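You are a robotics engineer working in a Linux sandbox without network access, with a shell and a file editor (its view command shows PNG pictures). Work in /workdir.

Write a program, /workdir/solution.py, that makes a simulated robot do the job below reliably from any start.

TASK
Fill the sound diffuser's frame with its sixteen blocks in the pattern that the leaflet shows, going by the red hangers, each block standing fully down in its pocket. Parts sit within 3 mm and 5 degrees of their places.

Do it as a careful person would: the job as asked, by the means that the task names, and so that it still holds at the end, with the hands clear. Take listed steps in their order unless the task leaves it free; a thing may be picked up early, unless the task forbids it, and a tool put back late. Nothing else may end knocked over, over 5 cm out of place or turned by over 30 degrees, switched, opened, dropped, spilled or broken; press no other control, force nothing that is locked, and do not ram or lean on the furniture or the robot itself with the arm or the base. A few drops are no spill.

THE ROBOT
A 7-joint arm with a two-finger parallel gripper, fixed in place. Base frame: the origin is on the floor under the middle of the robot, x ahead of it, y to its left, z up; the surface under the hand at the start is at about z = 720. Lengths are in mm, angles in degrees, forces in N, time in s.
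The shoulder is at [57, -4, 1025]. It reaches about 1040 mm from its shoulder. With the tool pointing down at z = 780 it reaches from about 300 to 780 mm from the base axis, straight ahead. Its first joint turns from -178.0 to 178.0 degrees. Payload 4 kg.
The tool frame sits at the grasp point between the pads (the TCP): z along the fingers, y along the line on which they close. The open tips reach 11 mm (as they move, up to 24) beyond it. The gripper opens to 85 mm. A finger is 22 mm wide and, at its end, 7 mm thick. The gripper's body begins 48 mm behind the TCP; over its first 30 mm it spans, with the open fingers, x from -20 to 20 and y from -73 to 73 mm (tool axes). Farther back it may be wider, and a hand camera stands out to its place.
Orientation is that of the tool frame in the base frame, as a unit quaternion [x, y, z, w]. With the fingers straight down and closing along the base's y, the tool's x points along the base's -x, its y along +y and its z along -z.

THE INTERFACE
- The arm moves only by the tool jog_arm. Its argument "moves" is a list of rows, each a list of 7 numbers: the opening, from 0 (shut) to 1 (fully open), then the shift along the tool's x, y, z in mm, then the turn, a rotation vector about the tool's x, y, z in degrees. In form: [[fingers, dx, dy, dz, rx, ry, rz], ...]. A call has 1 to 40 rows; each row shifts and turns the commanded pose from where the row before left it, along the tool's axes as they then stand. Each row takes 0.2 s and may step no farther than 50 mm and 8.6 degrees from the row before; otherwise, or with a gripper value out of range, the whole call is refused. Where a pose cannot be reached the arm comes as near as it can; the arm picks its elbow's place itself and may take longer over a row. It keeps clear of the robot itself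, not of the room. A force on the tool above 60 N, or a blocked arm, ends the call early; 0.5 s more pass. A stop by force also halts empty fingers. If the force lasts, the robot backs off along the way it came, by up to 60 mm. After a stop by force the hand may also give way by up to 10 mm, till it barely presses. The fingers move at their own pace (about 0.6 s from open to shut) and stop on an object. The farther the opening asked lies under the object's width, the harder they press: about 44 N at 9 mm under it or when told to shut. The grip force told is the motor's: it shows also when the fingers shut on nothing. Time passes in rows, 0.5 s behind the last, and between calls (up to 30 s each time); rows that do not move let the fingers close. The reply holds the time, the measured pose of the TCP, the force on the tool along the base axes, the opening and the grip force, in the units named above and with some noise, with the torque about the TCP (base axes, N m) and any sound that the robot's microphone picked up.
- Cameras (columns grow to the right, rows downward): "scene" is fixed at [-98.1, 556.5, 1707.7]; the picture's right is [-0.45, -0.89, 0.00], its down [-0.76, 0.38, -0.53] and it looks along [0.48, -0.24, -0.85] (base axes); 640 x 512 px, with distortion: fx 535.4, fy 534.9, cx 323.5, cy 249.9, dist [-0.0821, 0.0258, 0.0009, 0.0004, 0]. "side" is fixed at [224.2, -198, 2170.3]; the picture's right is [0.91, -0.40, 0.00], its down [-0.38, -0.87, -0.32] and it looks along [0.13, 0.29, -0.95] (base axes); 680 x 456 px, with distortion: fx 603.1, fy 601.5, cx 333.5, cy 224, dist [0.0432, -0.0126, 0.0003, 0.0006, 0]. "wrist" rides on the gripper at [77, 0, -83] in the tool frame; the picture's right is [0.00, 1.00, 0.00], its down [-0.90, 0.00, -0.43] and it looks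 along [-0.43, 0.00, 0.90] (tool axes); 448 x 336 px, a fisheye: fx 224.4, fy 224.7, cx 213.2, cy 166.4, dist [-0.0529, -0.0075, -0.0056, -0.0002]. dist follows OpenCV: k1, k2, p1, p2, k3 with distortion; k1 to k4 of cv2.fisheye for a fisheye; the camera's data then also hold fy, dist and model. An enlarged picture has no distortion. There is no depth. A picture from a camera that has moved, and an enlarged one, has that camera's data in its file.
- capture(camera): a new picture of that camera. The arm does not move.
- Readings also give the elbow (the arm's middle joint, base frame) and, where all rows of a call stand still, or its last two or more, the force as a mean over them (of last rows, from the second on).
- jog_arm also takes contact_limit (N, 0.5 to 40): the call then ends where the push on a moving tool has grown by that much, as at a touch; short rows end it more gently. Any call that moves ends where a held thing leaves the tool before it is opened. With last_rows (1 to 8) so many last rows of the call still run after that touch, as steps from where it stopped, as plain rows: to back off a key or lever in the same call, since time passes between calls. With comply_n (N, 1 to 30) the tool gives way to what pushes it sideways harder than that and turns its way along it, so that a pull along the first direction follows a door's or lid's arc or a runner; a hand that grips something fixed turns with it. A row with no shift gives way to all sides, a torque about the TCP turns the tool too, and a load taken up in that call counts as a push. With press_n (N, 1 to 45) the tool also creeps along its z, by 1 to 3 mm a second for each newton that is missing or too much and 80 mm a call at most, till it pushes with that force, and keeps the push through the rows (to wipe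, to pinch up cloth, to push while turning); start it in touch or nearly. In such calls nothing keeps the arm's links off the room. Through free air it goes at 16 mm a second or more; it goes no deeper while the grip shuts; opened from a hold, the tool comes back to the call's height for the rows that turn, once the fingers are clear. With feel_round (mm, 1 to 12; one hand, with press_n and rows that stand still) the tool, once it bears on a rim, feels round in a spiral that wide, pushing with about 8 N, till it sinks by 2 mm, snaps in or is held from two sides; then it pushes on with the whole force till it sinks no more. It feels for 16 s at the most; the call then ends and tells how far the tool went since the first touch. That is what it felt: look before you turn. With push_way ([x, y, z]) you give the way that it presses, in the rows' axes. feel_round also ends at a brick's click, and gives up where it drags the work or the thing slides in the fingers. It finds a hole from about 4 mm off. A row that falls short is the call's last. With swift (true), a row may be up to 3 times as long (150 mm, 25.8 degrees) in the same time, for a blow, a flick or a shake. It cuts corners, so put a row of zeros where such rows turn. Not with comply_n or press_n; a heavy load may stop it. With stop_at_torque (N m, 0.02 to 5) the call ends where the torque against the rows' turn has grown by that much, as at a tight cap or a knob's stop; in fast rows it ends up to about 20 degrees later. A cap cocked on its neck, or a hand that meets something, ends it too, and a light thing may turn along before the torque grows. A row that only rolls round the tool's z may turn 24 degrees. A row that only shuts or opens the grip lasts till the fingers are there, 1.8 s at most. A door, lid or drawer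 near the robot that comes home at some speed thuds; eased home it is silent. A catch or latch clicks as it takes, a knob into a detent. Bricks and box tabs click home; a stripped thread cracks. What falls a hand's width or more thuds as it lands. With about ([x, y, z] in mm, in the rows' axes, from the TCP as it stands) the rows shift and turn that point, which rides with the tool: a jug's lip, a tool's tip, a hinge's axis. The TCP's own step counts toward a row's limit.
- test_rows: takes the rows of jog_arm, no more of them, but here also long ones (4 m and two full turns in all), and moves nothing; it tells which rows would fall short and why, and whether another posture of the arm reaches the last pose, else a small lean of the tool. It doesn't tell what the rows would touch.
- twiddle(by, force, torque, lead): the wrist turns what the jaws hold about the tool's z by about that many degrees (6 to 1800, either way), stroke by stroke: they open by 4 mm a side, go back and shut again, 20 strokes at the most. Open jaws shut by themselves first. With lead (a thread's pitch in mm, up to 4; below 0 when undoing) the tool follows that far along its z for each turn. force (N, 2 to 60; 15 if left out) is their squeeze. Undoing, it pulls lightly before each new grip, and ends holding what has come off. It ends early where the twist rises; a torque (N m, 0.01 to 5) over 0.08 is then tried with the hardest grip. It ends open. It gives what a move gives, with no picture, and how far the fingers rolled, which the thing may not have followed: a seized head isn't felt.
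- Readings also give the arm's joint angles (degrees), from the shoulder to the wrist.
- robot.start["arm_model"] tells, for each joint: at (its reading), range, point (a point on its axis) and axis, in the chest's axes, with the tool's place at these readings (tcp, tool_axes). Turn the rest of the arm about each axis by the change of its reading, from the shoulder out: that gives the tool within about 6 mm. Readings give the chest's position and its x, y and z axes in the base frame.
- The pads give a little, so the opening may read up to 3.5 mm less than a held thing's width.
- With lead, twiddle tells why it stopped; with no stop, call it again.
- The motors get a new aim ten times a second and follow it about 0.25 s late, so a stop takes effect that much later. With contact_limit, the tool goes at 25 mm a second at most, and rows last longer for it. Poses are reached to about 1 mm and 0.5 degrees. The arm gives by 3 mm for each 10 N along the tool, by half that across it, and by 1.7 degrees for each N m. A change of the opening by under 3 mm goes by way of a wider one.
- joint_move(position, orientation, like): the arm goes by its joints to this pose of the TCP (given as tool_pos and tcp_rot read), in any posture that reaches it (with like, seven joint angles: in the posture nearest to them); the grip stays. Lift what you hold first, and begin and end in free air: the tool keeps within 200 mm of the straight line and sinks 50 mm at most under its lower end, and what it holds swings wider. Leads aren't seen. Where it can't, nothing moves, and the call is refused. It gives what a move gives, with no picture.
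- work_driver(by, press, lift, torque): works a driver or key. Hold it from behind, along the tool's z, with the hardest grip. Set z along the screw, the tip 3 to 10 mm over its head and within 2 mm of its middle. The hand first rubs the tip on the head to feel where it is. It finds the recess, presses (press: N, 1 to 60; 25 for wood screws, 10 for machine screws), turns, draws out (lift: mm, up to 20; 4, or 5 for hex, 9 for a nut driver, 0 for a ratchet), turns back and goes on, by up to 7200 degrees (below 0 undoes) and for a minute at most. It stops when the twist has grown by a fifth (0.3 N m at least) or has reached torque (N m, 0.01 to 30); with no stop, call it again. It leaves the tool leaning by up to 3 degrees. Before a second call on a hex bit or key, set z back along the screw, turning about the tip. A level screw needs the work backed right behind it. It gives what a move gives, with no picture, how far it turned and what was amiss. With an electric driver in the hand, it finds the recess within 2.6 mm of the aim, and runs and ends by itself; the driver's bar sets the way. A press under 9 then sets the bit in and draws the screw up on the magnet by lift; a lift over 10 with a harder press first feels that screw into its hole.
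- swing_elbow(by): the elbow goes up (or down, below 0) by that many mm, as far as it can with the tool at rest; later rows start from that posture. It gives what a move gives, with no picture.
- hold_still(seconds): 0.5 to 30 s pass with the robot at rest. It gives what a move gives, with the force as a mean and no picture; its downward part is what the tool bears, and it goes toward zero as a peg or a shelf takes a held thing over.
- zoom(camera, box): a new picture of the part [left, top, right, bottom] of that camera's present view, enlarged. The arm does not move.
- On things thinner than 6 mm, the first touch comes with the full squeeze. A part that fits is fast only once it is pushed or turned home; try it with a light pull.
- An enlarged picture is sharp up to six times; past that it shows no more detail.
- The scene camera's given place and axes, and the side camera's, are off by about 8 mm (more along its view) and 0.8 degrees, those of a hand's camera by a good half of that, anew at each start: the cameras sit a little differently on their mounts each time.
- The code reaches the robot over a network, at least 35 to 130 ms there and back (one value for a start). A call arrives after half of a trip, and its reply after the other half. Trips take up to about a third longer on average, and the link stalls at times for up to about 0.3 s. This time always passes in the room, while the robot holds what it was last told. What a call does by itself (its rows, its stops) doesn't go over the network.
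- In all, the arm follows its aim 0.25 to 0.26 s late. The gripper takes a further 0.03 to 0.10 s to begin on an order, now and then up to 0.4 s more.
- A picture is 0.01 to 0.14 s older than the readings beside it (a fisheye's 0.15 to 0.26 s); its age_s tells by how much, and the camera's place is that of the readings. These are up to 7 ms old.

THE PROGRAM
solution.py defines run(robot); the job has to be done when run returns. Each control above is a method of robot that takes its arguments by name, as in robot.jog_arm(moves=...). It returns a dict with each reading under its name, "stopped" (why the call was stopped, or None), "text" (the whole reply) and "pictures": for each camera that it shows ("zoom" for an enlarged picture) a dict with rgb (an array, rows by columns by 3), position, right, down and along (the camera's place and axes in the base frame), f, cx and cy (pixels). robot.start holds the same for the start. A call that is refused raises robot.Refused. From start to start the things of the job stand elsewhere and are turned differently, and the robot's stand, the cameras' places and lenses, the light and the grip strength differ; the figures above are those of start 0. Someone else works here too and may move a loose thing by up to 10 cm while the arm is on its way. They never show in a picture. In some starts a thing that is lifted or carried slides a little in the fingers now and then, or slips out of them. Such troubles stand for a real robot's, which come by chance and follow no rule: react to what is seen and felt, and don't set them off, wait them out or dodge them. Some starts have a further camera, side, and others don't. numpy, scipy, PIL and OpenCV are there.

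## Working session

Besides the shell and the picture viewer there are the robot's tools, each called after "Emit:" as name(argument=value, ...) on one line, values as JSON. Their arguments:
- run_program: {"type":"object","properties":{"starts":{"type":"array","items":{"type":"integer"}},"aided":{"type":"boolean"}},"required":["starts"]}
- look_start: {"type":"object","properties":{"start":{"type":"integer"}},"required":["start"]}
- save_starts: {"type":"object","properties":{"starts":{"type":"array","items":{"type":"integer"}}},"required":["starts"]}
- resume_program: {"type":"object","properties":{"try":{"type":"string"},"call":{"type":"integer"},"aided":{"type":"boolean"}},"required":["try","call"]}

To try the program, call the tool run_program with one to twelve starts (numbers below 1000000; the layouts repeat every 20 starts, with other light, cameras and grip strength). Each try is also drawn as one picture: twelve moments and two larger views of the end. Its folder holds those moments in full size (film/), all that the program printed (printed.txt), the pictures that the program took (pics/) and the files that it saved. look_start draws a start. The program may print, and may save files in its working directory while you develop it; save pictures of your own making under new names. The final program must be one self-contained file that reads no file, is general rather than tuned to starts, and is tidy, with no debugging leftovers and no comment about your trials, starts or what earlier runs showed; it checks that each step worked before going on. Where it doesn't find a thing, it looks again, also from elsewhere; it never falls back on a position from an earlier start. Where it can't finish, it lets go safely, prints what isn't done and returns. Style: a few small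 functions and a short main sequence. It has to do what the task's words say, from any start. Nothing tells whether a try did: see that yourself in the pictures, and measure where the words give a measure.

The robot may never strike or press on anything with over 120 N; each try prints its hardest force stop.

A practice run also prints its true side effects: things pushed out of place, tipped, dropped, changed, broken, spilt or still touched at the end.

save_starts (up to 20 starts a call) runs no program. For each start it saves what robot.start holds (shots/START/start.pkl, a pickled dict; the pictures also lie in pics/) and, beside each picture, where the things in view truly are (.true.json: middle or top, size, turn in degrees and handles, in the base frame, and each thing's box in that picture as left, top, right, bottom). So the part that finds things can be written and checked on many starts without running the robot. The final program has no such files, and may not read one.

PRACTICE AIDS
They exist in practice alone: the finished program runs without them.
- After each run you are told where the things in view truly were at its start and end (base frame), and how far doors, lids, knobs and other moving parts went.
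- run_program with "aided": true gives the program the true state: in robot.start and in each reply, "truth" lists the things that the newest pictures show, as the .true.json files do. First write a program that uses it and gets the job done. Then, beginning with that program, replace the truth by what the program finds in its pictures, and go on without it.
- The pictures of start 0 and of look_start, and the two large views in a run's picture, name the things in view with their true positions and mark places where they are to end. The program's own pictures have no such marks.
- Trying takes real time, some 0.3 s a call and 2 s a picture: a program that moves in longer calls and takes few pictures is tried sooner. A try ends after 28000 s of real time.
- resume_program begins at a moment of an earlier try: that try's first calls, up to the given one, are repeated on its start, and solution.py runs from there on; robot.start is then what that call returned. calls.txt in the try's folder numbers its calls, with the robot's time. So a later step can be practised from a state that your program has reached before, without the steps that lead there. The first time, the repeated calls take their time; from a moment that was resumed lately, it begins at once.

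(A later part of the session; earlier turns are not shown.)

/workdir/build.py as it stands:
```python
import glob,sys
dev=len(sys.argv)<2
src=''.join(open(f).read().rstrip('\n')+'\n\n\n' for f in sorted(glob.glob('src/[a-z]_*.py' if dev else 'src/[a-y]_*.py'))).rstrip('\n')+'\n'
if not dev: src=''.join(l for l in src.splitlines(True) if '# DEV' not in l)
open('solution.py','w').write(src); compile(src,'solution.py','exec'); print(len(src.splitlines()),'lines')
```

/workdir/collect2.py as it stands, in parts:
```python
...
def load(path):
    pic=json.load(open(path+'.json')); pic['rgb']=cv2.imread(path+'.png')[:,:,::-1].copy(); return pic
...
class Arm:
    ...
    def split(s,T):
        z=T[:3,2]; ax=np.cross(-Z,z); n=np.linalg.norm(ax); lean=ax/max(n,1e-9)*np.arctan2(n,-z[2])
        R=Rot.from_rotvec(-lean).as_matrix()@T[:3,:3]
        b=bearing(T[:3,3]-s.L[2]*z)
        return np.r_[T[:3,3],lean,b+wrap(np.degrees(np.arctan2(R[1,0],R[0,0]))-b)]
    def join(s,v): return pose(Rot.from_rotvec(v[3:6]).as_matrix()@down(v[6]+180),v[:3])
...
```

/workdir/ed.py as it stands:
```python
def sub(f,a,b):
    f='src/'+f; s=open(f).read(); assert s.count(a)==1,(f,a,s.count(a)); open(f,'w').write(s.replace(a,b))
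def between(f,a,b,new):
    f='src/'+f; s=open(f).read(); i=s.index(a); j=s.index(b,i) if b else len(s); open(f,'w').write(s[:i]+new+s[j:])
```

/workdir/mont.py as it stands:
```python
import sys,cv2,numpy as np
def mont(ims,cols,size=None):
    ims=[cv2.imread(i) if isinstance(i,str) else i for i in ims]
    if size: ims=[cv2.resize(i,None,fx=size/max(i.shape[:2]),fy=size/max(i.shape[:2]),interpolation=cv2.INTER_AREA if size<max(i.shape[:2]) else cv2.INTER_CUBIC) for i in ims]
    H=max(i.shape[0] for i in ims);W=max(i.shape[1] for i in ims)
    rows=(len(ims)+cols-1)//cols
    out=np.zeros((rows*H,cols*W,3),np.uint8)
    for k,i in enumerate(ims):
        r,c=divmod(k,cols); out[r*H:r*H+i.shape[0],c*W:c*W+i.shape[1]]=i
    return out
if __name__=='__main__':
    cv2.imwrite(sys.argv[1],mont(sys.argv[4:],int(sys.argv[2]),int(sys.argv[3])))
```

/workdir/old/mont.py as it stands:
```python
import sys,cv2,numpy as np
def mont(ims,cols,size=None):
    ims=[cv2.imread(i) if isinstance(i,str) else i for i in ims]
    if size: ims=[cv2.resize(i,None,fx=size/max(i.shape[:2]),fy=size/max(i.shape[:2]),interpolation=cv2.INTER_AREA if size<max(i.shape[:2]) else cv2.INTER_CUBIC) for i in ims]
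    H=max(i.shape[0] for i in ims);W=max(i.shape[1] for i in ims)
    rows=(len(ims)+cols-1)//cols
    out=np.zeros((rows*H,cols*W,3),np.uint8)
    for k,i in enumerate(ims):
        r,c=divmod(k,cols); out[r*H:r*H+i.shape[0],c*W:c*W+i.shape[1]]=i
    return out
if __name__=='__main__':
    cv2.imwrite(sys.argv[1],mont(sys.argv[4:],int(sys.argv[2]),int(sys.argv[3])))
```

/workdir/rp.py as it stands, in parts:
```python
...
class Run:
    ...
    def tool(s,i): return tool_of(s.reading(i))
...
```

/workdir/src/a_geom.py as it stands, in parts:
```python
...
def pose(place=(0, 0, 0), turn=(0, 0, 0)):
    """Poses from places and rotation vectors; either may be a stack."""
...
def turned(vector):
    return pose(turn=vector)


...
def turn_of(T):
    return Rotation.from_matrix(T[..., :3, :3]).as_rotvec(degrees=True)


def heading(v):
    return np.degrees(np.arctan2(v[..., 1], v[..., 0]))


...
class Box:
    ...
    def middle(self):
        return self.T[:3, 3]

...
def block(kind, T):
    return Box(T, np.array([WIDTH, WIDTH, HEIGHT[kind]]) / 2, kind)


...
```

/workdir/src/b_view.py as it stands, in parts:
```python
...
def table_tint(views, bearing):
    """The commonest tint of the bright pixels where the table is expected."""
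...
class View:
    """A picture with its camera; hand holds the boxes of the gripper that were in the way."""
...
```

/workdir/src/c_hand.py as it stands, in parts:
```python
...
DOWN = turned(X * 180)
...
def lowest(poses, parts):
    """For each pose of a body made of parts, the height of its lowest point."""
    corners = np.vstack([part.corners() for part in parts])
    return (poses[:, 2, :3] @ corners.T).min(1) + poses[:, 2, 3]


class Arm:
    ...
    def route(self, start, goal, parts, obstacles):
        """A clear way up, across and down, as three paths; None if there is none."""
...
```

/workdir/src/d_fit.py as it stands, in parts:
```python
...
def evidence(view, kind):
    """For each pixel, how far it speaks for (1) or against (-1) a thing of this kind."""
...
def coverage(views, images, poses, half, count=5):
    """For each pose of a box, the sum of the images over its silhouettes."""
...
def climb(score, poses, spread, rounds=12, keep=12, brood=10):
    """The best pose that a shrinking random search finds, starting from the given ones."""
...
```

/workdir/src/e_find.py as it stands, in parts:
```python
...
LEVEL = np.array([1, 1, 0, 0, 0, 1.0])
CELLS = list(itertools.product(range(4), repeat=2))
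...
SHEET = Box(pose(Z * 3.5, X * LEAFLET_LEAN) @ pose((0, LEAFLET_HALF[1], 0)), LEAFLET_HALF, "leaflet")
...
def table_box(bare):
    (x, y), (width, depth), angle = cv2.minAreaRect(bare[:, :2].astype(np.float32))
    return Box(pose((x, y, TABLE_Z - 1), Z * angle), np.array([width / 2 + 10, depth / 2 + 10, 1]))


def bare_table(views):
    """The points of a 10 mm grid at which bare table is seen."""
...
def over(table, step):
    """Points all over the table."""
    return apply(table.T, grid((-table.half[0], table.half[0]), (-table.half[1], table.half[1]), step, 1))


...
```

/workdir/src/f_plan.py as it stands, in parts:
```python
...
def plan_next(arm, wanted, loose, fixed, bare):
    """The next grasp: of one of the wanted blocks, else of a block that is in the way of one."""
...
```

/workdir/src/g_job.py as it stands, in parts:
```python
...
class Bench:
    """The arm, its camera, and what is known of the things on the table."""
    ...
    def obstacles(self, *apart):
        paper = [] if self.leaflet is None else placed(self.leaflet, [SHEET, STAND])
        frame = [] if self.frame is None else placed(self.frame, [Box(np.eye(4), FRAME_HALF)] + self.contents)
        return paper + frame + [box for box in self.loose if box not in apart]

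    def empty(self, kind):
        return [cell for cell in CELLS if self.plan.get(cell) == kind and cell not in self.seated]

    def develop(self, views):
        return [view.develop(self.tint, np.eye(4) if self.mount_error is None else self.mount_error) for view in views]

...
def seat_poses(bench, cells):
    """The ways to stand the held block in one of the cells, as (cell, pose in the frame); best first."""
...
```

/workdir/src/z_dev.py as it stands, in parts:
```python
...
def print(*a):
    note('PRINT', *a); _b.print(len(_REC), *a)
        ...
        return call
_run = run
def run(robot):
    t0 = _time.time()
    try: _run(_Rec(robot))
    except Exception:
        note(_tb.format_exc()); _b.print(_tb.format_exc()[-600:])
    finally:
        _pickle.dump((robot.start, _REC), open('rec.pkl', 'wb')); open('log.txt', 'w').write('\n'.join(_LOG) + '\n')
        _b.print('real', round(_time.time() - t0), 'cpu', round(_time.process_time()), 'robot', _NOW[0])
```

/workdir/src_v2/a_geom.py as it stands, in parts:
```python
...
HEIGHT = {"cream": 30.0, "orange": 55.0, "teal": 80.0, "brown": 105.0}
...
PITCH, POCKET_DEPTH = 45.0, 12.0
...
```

```bash
cd /workdir && cat > t10.py <<'E'
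from rp import *
import json,types,time
NAME=dict(low='cream',short='orange',medium='teal',tall='brown')
PL=['tcbo','obct','botc','ctob']; K={k[0]:k for k in HEIGHT}
def set_tool(arm,T): arm.reading=dict(arm.reading,tool_pos=T[:3,3],tcp_rot=Rotation.from_matrix(T[:3,:3]).as_quat())
def world(s,alt=0):
    st=pickle.load(open(f'shots/{s}/start.pkl','rb'))
    tr=json.load(open(glob.glob(f'shots/{s}/pics/*scene.true.json')[0]))['things']
    try: leaf,bare=pickle.load(open(f'shots/{s}/leaf2.pkl','rb'))
    except FileNotFoundError:
        vs=[View(st['pictures'][k]) for k in ('scene','side')]
        for v in vs: v.develop(table_tint([v],heading(np.array(tr[0]['centre']))))
        bare=bare_table(vs)
        images = [evidence(view, "leaflet") for view in vs]; places = over(table_box(bare), 70)[:, None]
        yaws = heading(places)[..., None] * Z + np.outer(np.arange(-150, -20, 20), Z)
        leaf = climb(lambda P: coverage(vs, images, P @ SHEET.T, SHEET.half, 9), pose(places, yaws).reshape(-1, 4, 4),LEVEL * [30, 30, 0, 0, 0, 9])
        pickle.dump((leaf,bare),open(f'shots/{s}/leaf2.pkl','wb'))
    b=Bench(types.SimpleNamespace(start=st)); b.leaflet,b.bare=leaf,bare
    b.frame=pose(tr[0]['centre'],Z*tr[0]['yaw'])@pose((0,11,0)); b.plan={(c,r):K[PL[r][c]] for c,r in CELLS}
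    b.loose=[block(NAME[t['name'].split()[0]],pose(t['centre'],Z*(t['yaw']+90*alt))@turned(X*(90 if t['tilt']>45 else 0))) for t in tr[1:]]
    return b
if __name__=='__main__':
  for s in ([int(a) for a in sys.argv[1:]] or range(20)):
    b=world(s); arm=b.arm; set_tool(arm,pose(b.frame[:3,3]+Z*200,Z*heading(b.frame[:3,3]))@DOWN); log=[]; t0=time.time(); H=[]
    for kind in HEIGHT:
        while len(log)<20:
            todo=sorted([x for x in b.loose if x.kind==kind],key=lambda x:norm(x.middle[:2]))
            if not todo: break
            try: g=plan_next(arm,todo,b.loose,b.obstacles(*b.loose),b.bare)
            except Trouble: x=todo[0]; log.append(f'FAIL{kind[0]}{round(norm(x.middle[:2]))}'); b.loose.remove(x); continue
            x=g.box; b.loose.remove(x); set_tool(arm,g.tool); arm.held=g.held
            if g.goal is None:
                hover = Z * (max([POCKET_DEPTH] + [2 * box.half[2] for box in b.contents]) + 15)
                for cell,T in seat_poses(b,b.empty(kind)):
                    goal=pose(hover)@b.frame@T@inv(g.held.T); rt=arm.route(arm.tool,goal,arm.body,b.obstacles())
                    if rt: break
                else: log.append('NOSEAT'); continue
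                b.seated.add(cell)
            else:
                goal=pose(Z*25)@g.goal; rt=arm.route(arm.tool,goal,arm.body,b.obstacles())
                r=round(norm(x.middle[:2])); p=x.middle.copy(); tw=norm(turn_of(inv(x.T)@g.tool@g.held.T)); x.T=g.goal@g.held.T
                how=('U' if abs(x.T[2,2])>.5 else 'L')+('!' if x.kind!=kind else '')+(f'~{tw:.0f}' if tw>1 else '')
                log.append(f'{how}{x.kind[0]}{r}>{norm(p-x.middle):.0f}'+('' if rt else 'NOROUTE')); b.loose.append(x)
            if rt: H+=list(lowest(rt[1],[g.held])-720)
            arm.held=None; set_tool(arm,goal@pose(-Z*40))
    print(s,' '.join(log),'H',np.percentile(H,[25,50,75,100]).round(),round(time.time()-t0,1),flush=True)
E
(python t10.py 0 1 2 3 4 5 6 7 8 9 > o1.txt 2>&1 &); python t10.py 10 11 12 13 14 15 16 17 18 19 > o2.txt 2>&1; sleep 20; cat o1.txt o2.txt
```

```text
0 Ut745>325 Ub787>242 Ub808>268 Ub839>293 H [ 45.  57. 105. 153.] 11.8
1 Uo596>131 Ut431>210 Ub794>219 H [ 45.  81. 129. 153.] 8.2
2 Ut672>388 U!b719>209 Ut787>314 Ub785>176 Ub818>576 Ub834>345 H [ 45.  81. 117. 153.] 20.6
3 Ut528>322 Ut662>97 Ub765>194 Ub814>270 Ub835>284 H [ 45.  57. 105. 153.] 15.0
4 Ut573>136 Ut665>229 Ub632>351 Ub755>143 Ub882>311 H [ 45.  57. 102. 153.] 14.6
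5 Uo839>312 Ut848>536 Ub761>333 Ub774>556 Ub922>672 H [ 45.  65. 117. 153.] 20.1
6 U!b765>422 Uo813>250 Ut677>95 Ub862>265 H [ 45.  69. 128. 153.] 8.9
7 Ub658>110 Ub796>311 Ub844>321 H [ 45.  69. 105. 153.] 8.0
8 Ut504>331 Ub827>235 Ub842>223 H [ 45.  69. 117. 153.] 8.3
9 Uo787>401 Ub678>167 H [ 45.  77. 129. 153.] 6.7
10 U!b766>203 Ub794>257 Ub812>271 H [ 45.  81. 129. 153.] 17.1
11 Ub795>308 H [ 57.  93. 129. 153.] 5.3
12 Ut600>164 Ub750>184 Ub848>254 H [ 45.  57. 105. 153.] 7.1
13 Ub742>258 H [ 45.  69. 105. 153.] 4.0
14 Uo788>229 Ut589>136 Ub730>159 Ub875>257 Ub910>352 H [ 45.  57. 105. 153.] 13.2
15 Ub678>107 Ub750>234 Ub946>344 H [ 45.  81. 105. 153.] 11.2
16 Uo775>394 Ub796>232 Ub874>344 H [ 45.  81. 129. 153.] 14.0
17 Ut657>166 Ub618>338 Ub753>283 Ub770>208 H [ 45.  57. 105. 153.] 13.0
18 Uo524>133 Ut788>192 Ub767>145 Ub794>188 H [ 45.  69. 105. 153.] 8.5
19 U!t405>341 Uc280>410 Ub492>241 Ub847>394 L~12b799>187 Ub644>144 H [ 45.  69. 105. 153.] 11.7
```

```bash
cd /workdir && python - <<'E'
from ed import *
sub('z_dev.py','_run = run\n','''_STATE, _survey = [], survey
def survey(b):
    n = len(_REC)
    before = dict(seated=set(b.seated), frame=b.frame, focus=b.focus, mount_error=b.mount_error)
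    try: _survey(b)
    finally:
        _STATE.append(dict(first=n, last=len(_REC), before=before, loose=[(x.kind, x.T) for x in b.loose], seated=set(b.seated),
                           **{k: getattr(b, k) for k in 'tint mount_error bare leaflet frame plan bearing'.split()}))
_run = run
''')
sub('z_dev.py',"open('log.txt', 'w')","_pickle.dump(_STATE, open('state.pkl', 'wb')); open('log.txt', 'w')")
E
python build.py
```

```text
1461 lines
```

Emit:
run_program(starts=[40,43,47,48,49,51,52,53,55,56,57,59], aided=true)

```text
start 40: the program ran to its end; ended at 916 s after 463 calls; force stops 0; side effects: none; picture: runs/009_start40/film.png
truly, at the start (base frame, mm): diffuser frame middle [492.0, 294.0, 736.0], turned -165.0 degrees; low diffuser block middle [600.0, -63.0, 735.0], turned -24.0 degrees; medium diffuser block middle [699.0, 112.0, 769.0], turned 48.0 degrees; short diffuser block middle [671.0, -93.0, 747.0], turned 126.0 degrees; tall diffuser block middle [832.0, 107.0, 781.0], turned 113.0 degrees; tall diffuser block middle [775.0, 138.0, 781.0], turned -43.0 degrees; short diffuser block middle [740.0, 20.0, 756.0], turned 131.0 degrees; medium diffuser block middle [721.0, 192.0, 769.0], turned -44.0 degrees; low diffuser block middle [583.0, 54.0, 741.0], turned -34.0 degrees; short diffuser block middle [194.0, 505.0, 756.0], turned -47.0 degrees; tall diffuser block middle [432.0, 529.0, 772.0], turned 123.0 degrees; low diffuser block middle [289.0, 373.0, 735.0], turned -24.0 degrees; medium diffuser block middle [340.0, 448.0, 760.0], turned 108.0 degrees; medium diffuser block middle [424.0, 613.0, 740.0], turned -84.0 degrees; low diffuser block middle [156.0, 550.0, 744.0], turned 29.0 degrees; tall diffuser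 block middle [341.0, 732.0, 740.0], turned -32.0 degrees
truly, at the end (base frame, mm): diffuser frame middle [492.0, 294.0, 736.0], turned -165.0 degrees; low diffuser block middle [435.0, 243.0, 755.0], turned 15.0 degrees; medium diffuser block middle [534.0, 225.0, 780.0], turned 16.0 degrees; short diffuser block middle [491.0, 212.0, 767.0], turned 105.0 degrees; tall diffuser block middle [447.0, 201.0, 792.0], turned 105.0 degrees; tall diffuser block middle [510.0, 311.0, 792.0], turned 16.0 degrees; short diffuser block middle [411.0, 331.0, 767.0], turned -165.0 degrees; medium diffuser block middle [479.0, 256.0, 780.0], turned 15.0 degrees; low diffuser block middle [467.0, 299.0, 755.0], turned 15.0 degrees; short diffuser block middle [554.0, 323.0, 767.0], turned -75.0 degrees; tall diffuser block middle [566.0, 280.0, 792.0], turned 105.0 degrees; low diffuser block middle [577.0, 236.0, 755.0], turned -75.0 degrees; medium diffuser block middle [541.0, 367.0, 780.0], turned 105.0 degrees; medium diffuser block middle [424.0, 288.0, 780.0], turned 15.0 degrees; low diffuser block middle [498.0, 355.0, 755.0], turned -75.0 degrees; tall diffuser block middle [455.0, 343.0, 792.0], turned -165.0 degrees
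463 Done: all sixteen blocks stand in their pockets as the leaflet shows.
real 1147 cpu 68 robot 915.7

start 43: the program ran to its end; ended at 960 s after 502 calls; force stops 0; side effects: none; picture: runs/009_start43/film.png
truly, at the start (base frame, mm): diffuser frame middle [450.0, -40.0, 736.0], turned 49.0 degrees; low diffuser block middle [432.0, -380.0, 744.0], turned 97.0 degrees; medium diffuser block middle [547.0, -278.0, 769.0], turned 22.0 degrees; short diffuser block middle [440.0, -451.0, 756.0], turned 60.0 degrees; tall diffuser block middle [685.0, -439.0, 772.0], turned 163.0 degrees; tall diffuser block middle [679.0, -353.0, 772.0], turned 169.0 degrees; short diffuser block middle [563.0, -418.0, 756.0], turned -169.0 degrees; medium diffuser block middle [634.0, -191.0, 740.0], turned -6.0 degrees; low diffuser block middle [350.0, -315.0, 735.0], turned 87.0 degrees; short diffuser block middle [490.0, 315.0, 756.0], turned 139.0 degrees; tall diffuser block middle [590.0, 151.0, 772.0], turned -149.0 degrees; low diffuser block middle [395.0, 211.0, 740.0], turned 81.0 degrees; medium diffuser block middle [503.0, 159.0, 740.0], turned 164.0 degrees; medium diffuser block middle [581.0, 300.0, 769.0], turned -6.0 degrees; low diffuser block middle [460.0, 416.0, 744.0], turned 143.0 degrees; tall diffuser block middle [745.0, 378.0, 772.0], turned 37.0 degrees
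truly, at the end (base frame, mm): diffuser frame middle [450.0, -40.0, 736.0], turned 49.0 degrees; low diffuser block middle [474.0, -31.0, 755.0], turned 139.0 degrees; medium diffuser block middle [449.0, -129.0, 780.0], turned 49.0 degrees; short diffuser block middle [414.0, -98.0, 767.0], turned 49.0 degrees; tall diffuser block middle [435.0, 62.0, 792.0], turned -131.0 degrees; tall diffuser block middle [444.0, -64.0, 792.0], turned 49.0 degrees; short diffuser block middle [406.0, 28.0, 767.0], turned -41.0 degrees; medium diffuser block middle [376.0, -6.0, 780.0], turned 49.0 degrees; low diffuser block middle [478.0, -94.0, 755.0], turned 49.0 degrees; short diffuser block middle [537.0, -27.0, 767.0], turned 50.0 degrees; tall diffuser block middle [508.0, -61.0, 792.0], turned 139.0 degrees; low diffuser block middle [346.0, -40.0, 755.0], turned 49.0 degrees; medium diffuser block middle [440.0, -2.0, 780.0], turned -41.0 degrees; medium diffuser block middle [503.0, 3.0, 780.0], turned -41.0 degrees; low diffuser block middle [469.0, 33.0, 755.0], turned -131.0 degrees; tall diffuser block middle [381.0, -70.0, 792.0], turned -131.0 degrees
502 Done: all sixteen blocks stand in their pockets as the leaflet shows.
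real 1237 cpu 74 robot 960.3

start 47: the program ran to its end; ended at 979 s after 486 calls; force stops 0; side effects: none; picture: runs/009_start47/film.png
truly, at the start (base frame, mm): diffuser frame middle [418.0, -25.0, 736.0], turned 42.0 degrees; low diffuser block middle [433.0, -362.0, 744.0], turned -100.0 degrees; medium diffuser block middle [476.0, -294.0, 769.0], turned -42.0 degrees; short diffuser block middle [402.0, -439.0, 756.0], turned -28.0 degrees; tall diffuser block middle [708.0, -460.0, 772.0], turned -21.0 degrees; tall diffuser block middle [666.0, -308.0, 772.0], turned -7.0 degrees; short diffuser block middle [520.0, -400.0, 756.0], turned 33.0 degrees; medium diffuser block middle [701.0, -245.0, 760.0], turned -18.0 degrees; low diffuser block middle [417.0, -239.0, 741.0], turned -100.0 degrees; short diffuser block middle [438.0, 334.0, 756.0], turned 106.0 degrees; tall diffuser block middle [643.0, 142.0, 740.0], turned 19.0 degrees; low diffuser block middle [461.0, 160.0, 735.0], turned 85.0 degrees; medium diffuser block middle [533.0, 171.0, 760.0], turned -151.0 degrees; medium diffuser block middle [591.0, 300.0, 769.0], turned -89.0 degrees; low diffuser block middle [422.0, 406.0, 744.0], turned -123.0 degrees; tall diffuser block middle [687.0, 402.0, 740.0], turned -86.0 degrees
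truly, at the end (base frame, mm): diffuser frame middle [418.0, -25.0, 736.0], turned 42.0 degrees; low diffuser block middle [443.0, -18.0, 755.0], turned 43.0 degrees; medium diffuser block middle [477.0, 12.0, 780.0], turned -48.0 degrees; short diffuser block middle [383.0, 49.0, 767.0], turned 42.0 degrees; tall diffuser block middle [346.0, -45.0, 792.0], turned -138.0 degrees; tall diffuser block middle [473.0, -52.0, 792.0], turned -48.0 degrees; short diffuser block middle [379.0, -15.0, 767.0], turned 133.0 degrees; medium diffuser block middle [349.0, 18.0, 780.0], turned 131.0 degrees; low diffuser block middle [446.0, 46.0, 755.0], turned -138.0 degrees; short diffuser block middle [506.0, -22.0, 767.0], turned 132.0 degrees; tall diffuser block middle [416.0, 79.0, 792.0], turned -48.0 degrees; low diffuser block middle [440.0, -82.0, 755.0], turned 42.0 degrees; medium diffuser block middle [406.0, -112.0, 780.0], turned 132.0 degrees; medium diffuser block middle [413.0, 15.0, 780.0], turned -48.0 degrees; low diffuser block middle [316.0, -12.0, 755.0], turned -138.0 degrees; tall diffuser block middle [410.0, -48.0, 792.0], turned -48.0 degrees
104 Looking again, because a block has slipped out of the fingers.
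486 Done: all sixteen blocks stand in their pockets as the leaflet shows.
real 1228 cpu 89 robot 979.3

start 48: the program ran to its end; ended at 887 s after 473 calls; force stops 0; side effects: none; picture: runs/009_start48/film.png
truly, at the start (base frame, mm): diffuser frame middle [459.0, -163.0, 736.0], turned 107.0 degrees; low diffuser block middle [451.0, -453.0, 744.0], turned -98.0 degrees; medium diffuser block middle [514.0, -409.0, 769.0], turned 33.0 degrees; short diffuser block middle [422.0, -563.0, 756.0], turned 21.0 degrees; tall diffuser block middle [612.0, -556.0, 781.0], turned 4.0 degrees; tall diffuser block middle [724.0, -430.0, 772.0], turned -23.0 degrees; short diffuser block middle [511.0, -501.0, 756.0], turned 7.0 degrees; medium diffuser block middle [576.0, -343.0, 760.0], turned -99.0 degrees; low diffuser block middle [442.0, -342.0, 735.0], turned 131.0 degrees; short diffuser block middle [461.0, 122.0, 756.0], turned -4.0 degrees; tall diffuser block middle [661.0, 61.0, 772.0], turned -151.0 degrees; low diffuser block middle [453.0, 22.0, 735.0], turned 178.0 degrees; medium diffuser block middle [504.0, 16.0, 740.0], turned 58.0 degrees; medium diffuser block middle [591.0, 154.0, 769.0], turned -25.0 degrees; low diffuser block middle [364.0, 176.0, 735.0], turned 22.0 degrees; tall diffuser block middle [592.0, 276.0, 781.0], turned 13.0 degrees
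truly, at the end (base frame, mm): diffuser frame middle [459.0, -163.0, 736.0], turned 107.0 degrees; low diffuser block middle [407.0, -108.0, 755.0], turned -73.0 degrees; medium diffuser block middle [450.0, -95.0, 780.0], turned 107.0 degrees; short diffuser block middle [434.0, -194.0, 767.0], turned 107.0 degrees; tall diffuser block middle [446.0, -238.0, 792.0], turned -163.0 degrees; tall diffuser block middle [364.0, -121.0, 792.0], turned 107.0 degrees; short diffuser block middle [377.0, -164.0, 767.0], turned 107.0 degrees; medium diffuser block middle [420.0, -151.0, 780.0], turned -73.0 degrees; low diffuser block middle [404.0, -251.0, 755.0], turned 107.0 degrees; short diffuser block middle [493.0, -82.0, 767.0], turned 18.0 degrees; tall diffuser block middle [477.0, -180.0, 792.0], turned -163.0 degrees; low diffuser block middle [463.0, -138.0, 755.0], turned -163.0 degrees; medium diffuser block middle [390.0, -207.0, 780.0], turned 17.0 degrees; medium diffuser block middle [533.0, -211.0, 780.0], turned 18.0 degrees; low diffuser block middle [519.0, -168.0, 755.0], turned 17.0 degrees; tall diffuser block middle [506.0, -125.0, 792.0], turned 18.0 degrees
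473 Done: all sixteen blocks stand in their pockets as the leaflet shows.
real 1173 cpu 78 robot 887.3

start 49: the program ran to its end; ended at 1360 s after 650 calls; force stops 0; side effects: none; picture: runs/009_start49/film.png
truly, at the start (base frame, mm): diffuser frame middle [407.0, -57.0, 736.0], turned 75.0 degrees; low diffuser block middle [301.0, -397.0, 735.0], turned 148.0 degrees; medium diffuser block middle [466.0, -310.0, 769.0], turned -6.0 degrees; short diffuser block middle [399.0, -403.0, 756.0], turned 143.0 degrees; tall diffuser block middle [495.0, -437.0, 781.0], turned -26.0 degrees; tall diffuser block middle [546.0, -342.0, 781.0], turned -83.0 degrees; short diffuser block middle [572.0, -541.0, 747.0], turned -117.0 degrees; medium diffuser block middle [540.0, -266.0, 769.0], turned -84.0 degrees; low diffuser block middle [334.0, -306.0, 739.0], turned -75.0 degrees; short diffuser block middle [394.0, 267.0, 756.0], turned -84.0 degrees; tall diffuser block middle [647.0, 204.0, 740.0], turned 169.0 degrees; low diffuser block middle [352.0, 198.0, 741.0], turned 102.0 degrees; medium diffuser block middle [493.0, 241.0, 769.0], turned 49.0 degrees; medium diffuser block middle [546.0, 320.0, 769.0], turned -85.0 degrees; low diffuser block middle [374.0, 402.0, 744.0], turned 137.0 degrees; tall diffuser block middle [618.0, 352.0, 772.0], turned 57.0 degrees
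truly, at the end (base frame, mm): diffuser frame middle [407.0, -57.0, 736.0], turned 75.0 degrees; low diffuser block middle [392.0, 16.0, 755.0], turned 165.0 degrees; medium diffuser block middle [436.0, 5.0, 780.0], turned -15.0 degrees; short diffuser block middle [401.0, -125.0, 767.0], turned 166.0 degrees; tall diffuser block middle [413.0, -82.0, 792.0], turned -15.0 degrees; tall diffuser block middle [468.0, -50.0, 792.0], turned -104.0 degrees; short diffuser block middle [336.0, -15.0, 767.0], turned 165.0 degrees; medium diffuser block middle [380.0, -27.0, 780.0], turned -15.0 degrees; low diffuser block middle [424.0, -38.0, 755.0], turned -14.0 degrees; short diffuser block middle [479.0, -6.0, 767.0], turned -104.0 degrees; tall diffuser block middle [349.0, 28.0, 792.0], turned 75.0 degrees; low diffuser block middle [456.0, -93.0, 755.0], turned -105.0 degrees; medium diffuser block middle [445.0, -137.0, 780.0], turned -15.0 degrees; medium diffuser block middle [326.0, -59.0, 780.0], turned -105.0 degrees; low diffuser block middle [314.0, -103.0, 755.0], turned 75.0 degrees; tall diffuser block middle [358.0, -114.0, 792.0], turned -15.0 degrees
51 Looking again, because the arm stopped on its way: stopped in row 2: the force on the tool changed by as much as was asked; the commanded pose now lies on the row's line, as far along as the tool got.
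374 Looking again, because a block has slipped out of the fingers.
503 Looking again, because a block has slipped out of the fingers.
650 Done: all sixteen blocks stand in their pockets as the leaflet shows.
real 1736 cpu 162 robot 1359.5

start 51: the program ran to its end; ended at 777 s after 416 calls; force stops 0; side effects: none; picture: runs/009_start51/film.png
truly, at the start (base frame, mm): diffuser frame middle [511.0, -71.0, 736.0], turned 82.0 degrees; low diffuser block middle [369.0, -418.0, 735.0], turned -95.0 degrees; medium diffuser block middle [525.0, -284.0, 760.0], turned 123.0 degrees; short diffuser block middle [421.0, -490.0, 756.0], turned -55.0 degrees; tall diffuser block middle [596.0, -526.0, 781.0], turned -91.0 degrees; tall diffuser block middle [584.0, -459.0, 781.0], turned 157.0 degrees; short diffuser block middle [492.0, -501.0, 756.0], turned 50.0 degrees; medium diffuser block middle [641.0, -297.0, 760.0], turned 55.0 degrees; low diffuser block middle [347.0, -216.0, 735.0], turned 3.0 degrees; short diffuser block middle [458.0, 221.0, 756.0], turned -100.0 degrees; tall diffuser block middle [667.0, 92.0, 772.0], turned -167.0 degrees; low diffuser block middle [470.0, 120.0, 744.0], turned -66.0 degrees; medium diffuser block middle [536.0, 129.0, 769.0], turned -168.0 degrees; medium diffuser block middle [670.0, 179.0, 760.0], turned -8.0 degrees; low diffuser block middle [457.0, 325.0, 744.0], turned 129.0 degrees; tall diffuser block middle [625.0, 263.0, 781.0], turned -11.0 degrees
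truly, at the end (base frame, mm): diffuser frame middle [511.0, -71.0, 736.0], turned 82.0 degrees; low diffuser block middle [487.0, 0.0, 755.0], turned -7.0 degrees; medium diffuser block middle [532.0, -6.0, 780.0], turned 173.0 degrees; short diffuser block middle [514.0, -139.0, 767.0], turned -7.0 degrees; tall diffuser block middle [443.0, 6.0, 792.0], turned 82.0 degrees; tall diffuser block middle [470.0, -133.0, 792.0], turned -98.0 degrees; short diffuser block middle [476.0, -89.0, 767.0], turned 82.0 degrees; medium diffuser block middle [430.0, -83.0, 780.0], turned 83.0 degrees; low diffuser block middle [564.0, -101.0, 755.0], turned -7.0 degrees; short diffuser block middle [577.0, -12.0, 767.0], turned -97.0 degrees; tall diffuser block middle [570.0, -57.0, 792.0], turned 172.0 degrees; low diffuser block middle [526.0, -50.0, 755.0], turned -98.0 degrees; medium diffuser block middle [559.0, -145.0, 780.0], turned 172.0 degrees; medium diffuser block middle [482.0, -44.0, 780.0], turned -98.0 degrees; low diffuser block middle [425.0, -127.0, 755.0], turned 83.0 degrees; tall diffuser block middle [520.0, -95.0, 792.0], turned -8.0 degrees
416 Done: all sixteen blocks stand in their pockets as the leaflet shows.
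real 1002 cpu 62 robot 776.5

start 52: the program ran to its end; ended at 966 s after 493 calls; force stops 0; side effects: none; picture: runs/009_start52/film.png
truly, at the start (base frame, mm): diffuser frame middle [485.0, -39.0, 736.0], turned -99.0 degrees; low diffuser block middle [349.0, -354.0, 735.0], turned -66.0 degrees; medium diffuser block middle [558.0, -221.0, 740.0], turned 9.0 degrees; short diffuser block middle [350.0, -456.0, 747.0], turned 40.0 degrees; tall diffuser block middle [633.0, -565.0, 772.0], turned 36.0 degrees; tall diffuser block middle [608.0, -439.0, 781.0], turned -16.0 degrees; short diffuser block middle [520.0, -476.0, 756.0], turned -94.0 degrees; medium diffuser block middle [627.0, -298.0, 769.0], turned -118.0 degrees; low diffuser block middle [466.0, -210.0, 735.0], turned 142.0 degrees; short diffuser block middle [312.0, 158.0, 747.0], turned 72.0 degrees; tall diffuser block middle [570.0, 193.0, 781.0], turned 169.0 degrees; low diffuser block middle [436.0, 121.0, 735.0], turned 63.0 degrees; medium diffuser block middle [524.0, 134.0, 760.0], turned -99.0 degrees; medium diffuser block middle [546.0, 263.0, 769.0], turned -106.0 degrees; low diffuser block middle [395.0, 356.0, 740.0], turned -31.0 degrees; tall diffuser block middle [601.0, 449.0, 740.0], turned 85.0 degrees
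truly, at the end (base frame, mm): diffuser frame middle [485.0, -39.0, 736.0], turned -99.0 degrees; low diffuser block middle [507.0, -111.0, 755.0], turned -9.0 degrees; medium diffuser block middle [440.0, 37.0, 780.0], turned 171.0 degrees; short diffuser block middle [522.0, -22.0, 767.0], turned 81.0 degrees; tall diffuser block middle [426.0, -52.0, 792.0], turned 170.0 degrees; tall diffuser block middle [529.0, 22.0, 792.0], turned -9.0 degrees; short diffuser block middle [419.0, -97.0, 767.0], turned -100.0 degrees; medium diffuser block middle [515.0, -66.0, 780.0], turned -100.0 degrees; low diffuser block middle [471.0, -59.0, 755.0], turned 171.0 degrees; short diffuser block middle [559.0, -73.0, 767.0], turned -9.0 degrees; tall diffuser block middle [552.0, -118.0, 792.0], turned 171.0 degrees; low diffuser block middle [574.0, 16.0, 755.0], turned -9.0 degrees; medium diffuser block middle [566.0, -29.0, 780.0], turned 171.0 degrees; medium diffuser block middle [463.0, -104.0, 780.0], turned 171.0 degrees; low diffuser block middle [433.0, -7.0, 755.0], turned -99.0 degrees; tall diffuser block middle [478.0, -15.0, 792.0], turned -9.0 degrees
169 Looking again, because a block has slipped out of the fingers.
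493 Done: all sixteen blocks stand in their pockets as the leaflet shows.
real 1233 cpu 90 robot 966.3

start 53: the program ran to its end; ended at 1056 s after 534 calls; force stops 0; side effects: none; picture: runs/009_start53/film.png
truly, at the start (base frame, mm): diffuser frame middle [497.0, -6.0, 736.0], turned 90.0 degrees; low diffuser block middle [450.0, -298.0, 744.0], turned 78.0 degrees; medium diffuser block middle [540.0, -178.0, 760.0], turned 81.0 degrees; short diffuser block middle [328.0, -311.0, 747.0], turned -158.0 degrees; tall diffuser block middle [596.0, -426.0, 781.0], turned -91.0 degrees; tall diffuser block middle [596.0, -350.0, 781.0], turned -88.0 degrees; short diffuser block middle [528.0, -381.0, 756.0], turned 110.0 degrees; medium diffuser block middle [610.0, -195.0, 760.0], turned -112.0 degrees; low diffuser block middle [351.0, -233.0, 735.0], turned -101.0 degrees; short diffuser block middle [390.0, 327.0, 752.0], turned 108.0 degrees; tall diffuser block middle [679.0, 298.0, 748.0], turned -69.0 degrees; low diffuser block middle [492.0, 144.0, 735.0], turned -162.0 degrees; medium diffuser block middle [497.0, 247.0, 769.0], turned -142.0 degrees; medium diffuser block middle [556.0, 336.0, 769.0], turned -101.0 degrees; low diffuser block middle [365.0, 399.0, 735.0], turned 12.0 degrees; tall diffuser block middle [545.0, 511.0, 772.0], turned 52.0 degrees
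truly, at the end (base frame, mm): diffuser frame middle [497.0, -6.0, 736.0], turned 90.0 degrees; low diffuser block middle [464.0, 62.0, 755.0], turned 90.0 degrees; medium diffuser block middle [509.0, 62.0, 780.0], turned 90.0 degrees; short diffuser block middle [554.0, 61.0, 767.0], turned -90.0 degrees; tall diffuser block middle [508.0, -28.0, 792.0], turned -90.0 degrees; tall diffuser block middle [553.0, 17.0, 792.0], turned 0.0 degrees; short diffuser block middle [463.0, -28.0, 767.0], turned 90.0 degrees; medium diffuser block middle [464.0, 17.0, 780.0], turned -91.0 degrees; low diffuser block middle [553.0, -29.0, 755.0], turned -1.0 degrees; short diffuser block middle [508.0, -73.0, 767.0], turned 0.0 degrees; tall diffuser block middle [419.0, 62.0, 792.0], turned 180.0 degrees; low diffuser block middle [509.0, 17.0, 755.0], turned 90.0 degrees; medium diffuser block middle [553.0, -73.0, 780.0], turned 179.0 degrees; medium diffuser block middle [418.0, -27.0, 780.0], turned -91.0 degrees; low diffuser block middle [418.0, -72.0, 755.0], turned -90.0 degrees; tall diffuser block middle [463.0, -73.0, 792.0], turned 0.0 degrees
269 Looking again, because a block has slipped out of the fingers.
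410 Looking again, because the block cannot be set down as planned.
534 Done: all sixteen blocks stand in their pockets as the leaflet shows.
real 1397 cpu 103 robot 1055.5

start 55: the program ran to its end; ended at 896 s after 464 calls; force stops 0; side effects: none; picture: runs/009_start55/film.png
truly, at the start (base frame, mm): diffuser frame middle [379.0, 318.0, 736.0], turned -173.0 degrees; low diffuser block middle [609.0, 92.0, 744.0], turned -89.0 degrees; medium diffuser block middle [620.0, 246.0, 769.0], turned 49.0 degrees; short diffuser block middle [656.0, -19.0, 752.0], turned 108.0 degrees; tall diffuser block middle [915.0, 242.0, 772.0], turned 31.0 degrees; tall diffuser block middle [712.0, 232.0, 781.0], turned 35.0 degrees; short diffuser block middle [721.0, 78.0, 756.0], turned 43.0 degrees; medium diffuser block middle [671.0, 328.0, 764.0], turned 20.0 degrees; low diffuser block middle [498.0, 123.0, 740.0], turned 175.0 degrees; short diffuser block middle [136.0, 527.0, 756.0], turned -71.0 degrees; tall diffuser block middle [362.0, 573.0, 740.0], turned -128.0 degrees; low diffuser block middle [192.0, 420.0, 735.0], turned 179.0 degrees; medium diffuser block middle [245.0, 469.0, 760.0], turned 174.0 degrees; medium diffuser block middle [258.0, 654.0, 769.0], turned 76.0 degrees; low diffuser block middle [47.0, 546.0, 735.0], turned 33.0 degrees; tall diffuser block middle [189.0, 726.0, 781.0], turned -114.0 degrees
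truly, at the end (base frame, mm): diffuser frame middle [379.0, 318.0, 736.0], turned -173.0 degrees; low diffuser block middle [316.0, 277.0, 755.0], turned -83.0 degrees; medium diffuser block middle [411.0, 243.0, 780.0], turned 8.0 degrees; short diffuser block middle [406.0, 288.0, 767.0], turned 97.0 degrees; tall diffuser block middle [322.0, 232.0, 792.0], turned 97.0 degrees; tall diffuser block middle [450.0, 294.0, 792.0], turned 7.0 degrees; short diffuser block middle [367.0, 237.0, 767.0], turned 8.0 degrees; medium diffuser block middle [361.0, 282.0, 780.0], turned -82.0 degrees; low diffuser block middle [394.0, 377.0, 755.0], turned -173.0 degrees; short diffuser block middle [444.0, 339.0, 767.0], turned -173.0 degrees; tall diffuser block middle [400.0, 333.0, 792.0], turned -172.0 degrees; low diffuser block middle [455.0, 249.0, 755.0], turned -173.0 degrees; medium diffuser block middle [438.0, 383.0, 780.0], turned -173.0 degrees; medium diffuser block middle [310.0, 321.0, 780.0], turned 97.0 degrees; low diffuser block middle [355.0, 327.0, 755.0], turned -83.0 degrees; tall diffuser block middle [350.0, 372.0, 792.0], turned 97.0 degrees
464 Done: all sixteen blocks stand in their pockets as the leaflet shows.
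real 1138 cpu 72 robot 896.0

start 56: the program ran to its end; ended at 1052 s after 542 calls; force stops 0; side effects: none; picture: runs/009_start56/film.png
truly, at the start (base frame, mm): diffuser frame middle [412.0, 25.0, 736.0], turned -77.0 degrees; low diffuser block middle [434.0, -384.0, 744.0], turned -98.0 degrees; medium diffuser block middle [466.0, -278.0, 769.0], turned -85.0 degrees; short diffuser block middle [543.0, -553.0, 747.0], turned -8.0 degrees; tall diffuser block middle [765.0, -422.0, 772.0], turned -162.0 degrees; tall diffuser block middle [587.0, -345.0, 781.0], turned -84.0 degrees; short diffuser block middle [462.0, -501.0, 747.0], turned 150.0 degrees; medium diffuser block middle [656.0, -342.0, 760.0], turned 174.0 degrees; low diffuser block middle [401.0, -237.0, 741.0], turned 134.0 degrees; short diffuser block middle [367.0, 353.0, 747.0], turned 74.0 degrees; tall diffuser block middle [596.0, 244.0, 781.0], turned -87.0 degrees; low diffuser block middle [429.0, 188.0, 740.0], turned -28.0 degrees; medium diffuser block middle [514.0, 294.0, 769.0], turned -149.0 degrees; medium diffuser block middle [616.0, 349.0, 769.0], turned -125.0 degrees; low diffuser block middle [448.0, 438.0, 741.0], turned 97.0 degrees; tall diffuser block middle [627.0, 491.0, 772.0], turned -77.0 degrees
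truly, at the end (base frame, mm): diffuser frame middle [412.0, 25.0, 736.0], turned -77.0 degrees; low diffuser block middle [406.0, 0.0, 755.0], turned -77.0 degrees; medium diffuser block middle [483.0, 65.0, 780.0], turned -77.0 degrees; short diffuser block middle [372.0, -54.0, 767.0], turned -77.0 degrees; tall diffuser block middle [362.0, -9.0, 792.0], turned 103.0 degrees; tall diffuser block middle [429.0, 99.0, 792.0], turned -77.0 degrees; short diffuser block middle [385.0, 88.0, 767.0], turned -167.0 degrees; medium diffuser block middle [341.0, 78.0, 780.0], turned -167.0 degrees; low diffuser block middle [472.0, 109.0, 755.0], turned -167.0 degrees; short diffuser block middle [493.0, 21.0, 767.0], turned 13.0 degrees; tall diffuser block middle [503.0, -23.0, 792.0], turned -76.0 degrees; low diffuser block middle [460.0, -33.0, 755.0], turned -77.0 degrees; medium diffuser block middle [450.0, 11.0, 780.0], turned -167.0 degrees; medium diffuser block middle [416.0, -43.0, 780.0], turned -167.0 degrees; low diffuser block middle [352.0, 34.0, 755.0], turned 13.0 degrees; tall diffuser block middle [396.0, 45.0, 792.0], turned -77.0 degrees
32 Looking again, because the pictures of the frame do not agree.
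92 Looking again, because a cream block is not where it was seen before.
542 Done: all sixteen blocks stand in their pockets as the leaflet shows.
real 1349 cpu 92 robot 1051.4

start 57: the program ran to its end; ended at 1289 s after 648 calls; force stops 0; side effects: none; picture: runs/009_start57/film.png
truly, at the start (base frame, mm): diffuser frame middle [405.0, 25.0, 736.0], turned -6.0 degrees; low diffuser block middle [320.0, -284.0, 735.0], turned 155.0 degrees; medium diffuser block middle [505.0, -171.0, 760.0], turned 68.0 degrees; short diffuser block middle [282.0, -396.0, 747.0], turned 142.0 degrees; tall diffuser block middle [551.0, -444.0, 781.0], turned -80.0 degrees; tall diffuser block middle [640.0, -396.0, 740.0], turned 54.0 degrees; short diffuser block middle [470.0, -426.0, 756.0], turned -94.0 degrees; medium diffuser block middle [622.0, -212.0, 740.0], turned -41.0 degrees; low diffuser block middle [403.0, -207.0, 735.0], turned 116.0 degrees; short diffuser block middle [441.0, 314.0, 756.0], turned 125.0 degrees; tall diffuser block middle [606.0, 123.0, 740.0], turned 15.0 degrees; low diffuser block middle [315.0, 304.0, 735.0], turned 104.0 degrees; medium diffuser block middle [470.0, 244.0, 769.0], turned -88.0 degrees; medium diffuser block middle [550.0, 335.0, 769.0], turned 118.0 degrees; low diffuser block middle [392.0, 423.0, 744.0], turned -128.0 degrees; tall diffuser block middle [666.0, 386.0, 772.0], turned 59.0 degrees
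truly, at the end (base frame, mm): diffuser frame middle [405.0, 25.0, 736.0], turned -6.0 degrees; low diffuser block middle [475.0, 52.0, 755.0], turned 174.0 degrees; medium diffuser block middle [431.0, 57.0, 780.0], turned 84.0 degrees; short diffuser block middle [466.0, -38.0, 767.0], turned 174.0 degrees; tall diffuser block middle [480.0, 97.0, 792.0], turned -5.0 degrees; tall diffuser block middle [381.0, 16.0, 792.0], turned -6.0 degrees; short diffuser block middle [337.0, 21.0, 767.0], turned -96.0 degrees; medium diffuser block middle [331.0, -24.0, 780.0], turned 174.0 degrees; low diffuser block middle [346.0, 111.0, 755.0], turned 84.0 degrees; short diffuser block middle [435.0, 101.0, 767.0], turned -6.0 degrees; tall diffuser block middle [421.0, -33.0, 792.0], turned -6.0 degrees; low diffuser block middle [377.0, -28.0, 755.0], turned 84.0 degrees; medium diffuser block middle [471.0, 7.0, 780.0], turned -96.0 degrees; medium diffuser block middle [390.0, 106.0, 780.0], turned 83.0 degrees; low diffuser block middle [426.0, 12.0, 755.0], turned -96.0 degrees; tall diffuser block middle [341.0, 65.0, 792.0], turned -6.0 degrees
47 Looking again, because a block has slipped out of the fingers.
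137 Looking again, because the arm stopped on its way: stopped in row 3: the force on the tool changed by as much as was asked; the commanded pose now lies on the row's line, as far along as the tool got.
219 Looking again, because the block does not go into its pocket.
648 Done: all sixteen blocks stand in their pockets as the leaflet shows.
real 1584 cpu 143 robot 1289.2

start 59: the program ran to its end; ended at 1152 s after 569 calls; force stops 0; side effects: none; picture: runs/009_start59/film.png
truly, at the start (base frame, mm): diffuser frame middle [390.0, -119.0, 736.0], turned -98.0 degrees; low diffuser block middle [375.0, -424.0, 744.0], turned -52.0 degrees; medium diffuser block middle [438.0, -384.0, 769.0], turned -173.0 degrees; short diffuser block middle [405.0, -579.0, 752.0], turned 78.0 degrees; tall diffuser block middle [519.0, -669.0, 772.0], turned -117.0 degrees; tall diffuser block middle [662.0, -448.0, 740.0], turned 138.0 degrees; short diffuser block middle [470.0, -526.0, 756.0], turned -94.0 degrees; medium diffuser block middle [610.0, -404.0, 760.0], turned 15.0 degrees; low diffuser block middle [374.0, -319.0, 739.0], turned -166.0 degrees; short diffuser block middle [377.0, 156.0, 756.0], turned 173.0 degrees; tall diffuser block middle [491.0, 33.0, 740.0], turned -152.0 degrees; low diffuser block middle [278.0, 37.0, 735.0], turned 17.0 degrees; medium diffuser block middle [403.0, 42.0, 760.0], turned 83.0 degrees; medium diffuser block middle [570.0, 214.0, 769.0], turned -155.0 degrees; low diffuser block middle [376.0, 239.0, 744.0], turned -131.0 degrees; tall diffuser block middle [526.0, 310.0, 781.0], turned -99.0 degrees
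truly, at the end (base frame, mm): diffuser frame middle [390.0, -119.0, 736.0], turned -98.0 degrees; low diffuser block middle [376.0, -139.0, 755.0], turned 83.0 degrees; medium diffuser block middle [471.0, -106.0, 780.0], turned -98.0 degrees; short diffuser block middle [325.0, -178.0, 767.0], turned -97.0 degrees; tall diffuser block middle [382.0, -95.0, 792.0], turned 173.0 degrees; tall diffuser block middle [332.0, -133.0, 792.0], turned 172.0 degrees; short diffuser block middle [426.0, -101.0, 767.0], turned -7.0 degrees; medium diffuser block middle [343.0, -45.0, 780.0], turned 83.0 degrees; low diffuser block middle [477.0, -62.0, 755.0], turned -98.0 degrees; short diffuser block middle [465.0, -151.0, 767.0], turned 173.0 degrees; tall diffuser block middle [432.0, -56.0, 792.0], turned -97.0 degrees; low diffuser block middle [337.0, -89.0, 755.0], turned -7.0 degrees; medium diffuser block middle [370.0, -185.0, 780.0], turned 82.0 degrees; medium diffuser block middle [421.0, -145.0, 780.0], turned 173.0 degrees; low diffuser block middle [415.0, -190.0, 755.0], turned 172.0 degrees; tall diffuser block middle [459.0, -196.0, 792.0], turned -97.0 degrees
461 Looking again, because a block has slipped out of the fingers.
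569 Done: all sixteen blocks stand in their pockets as the leaflet shows.
real 1449 cpu 93 robot 1151.7
```

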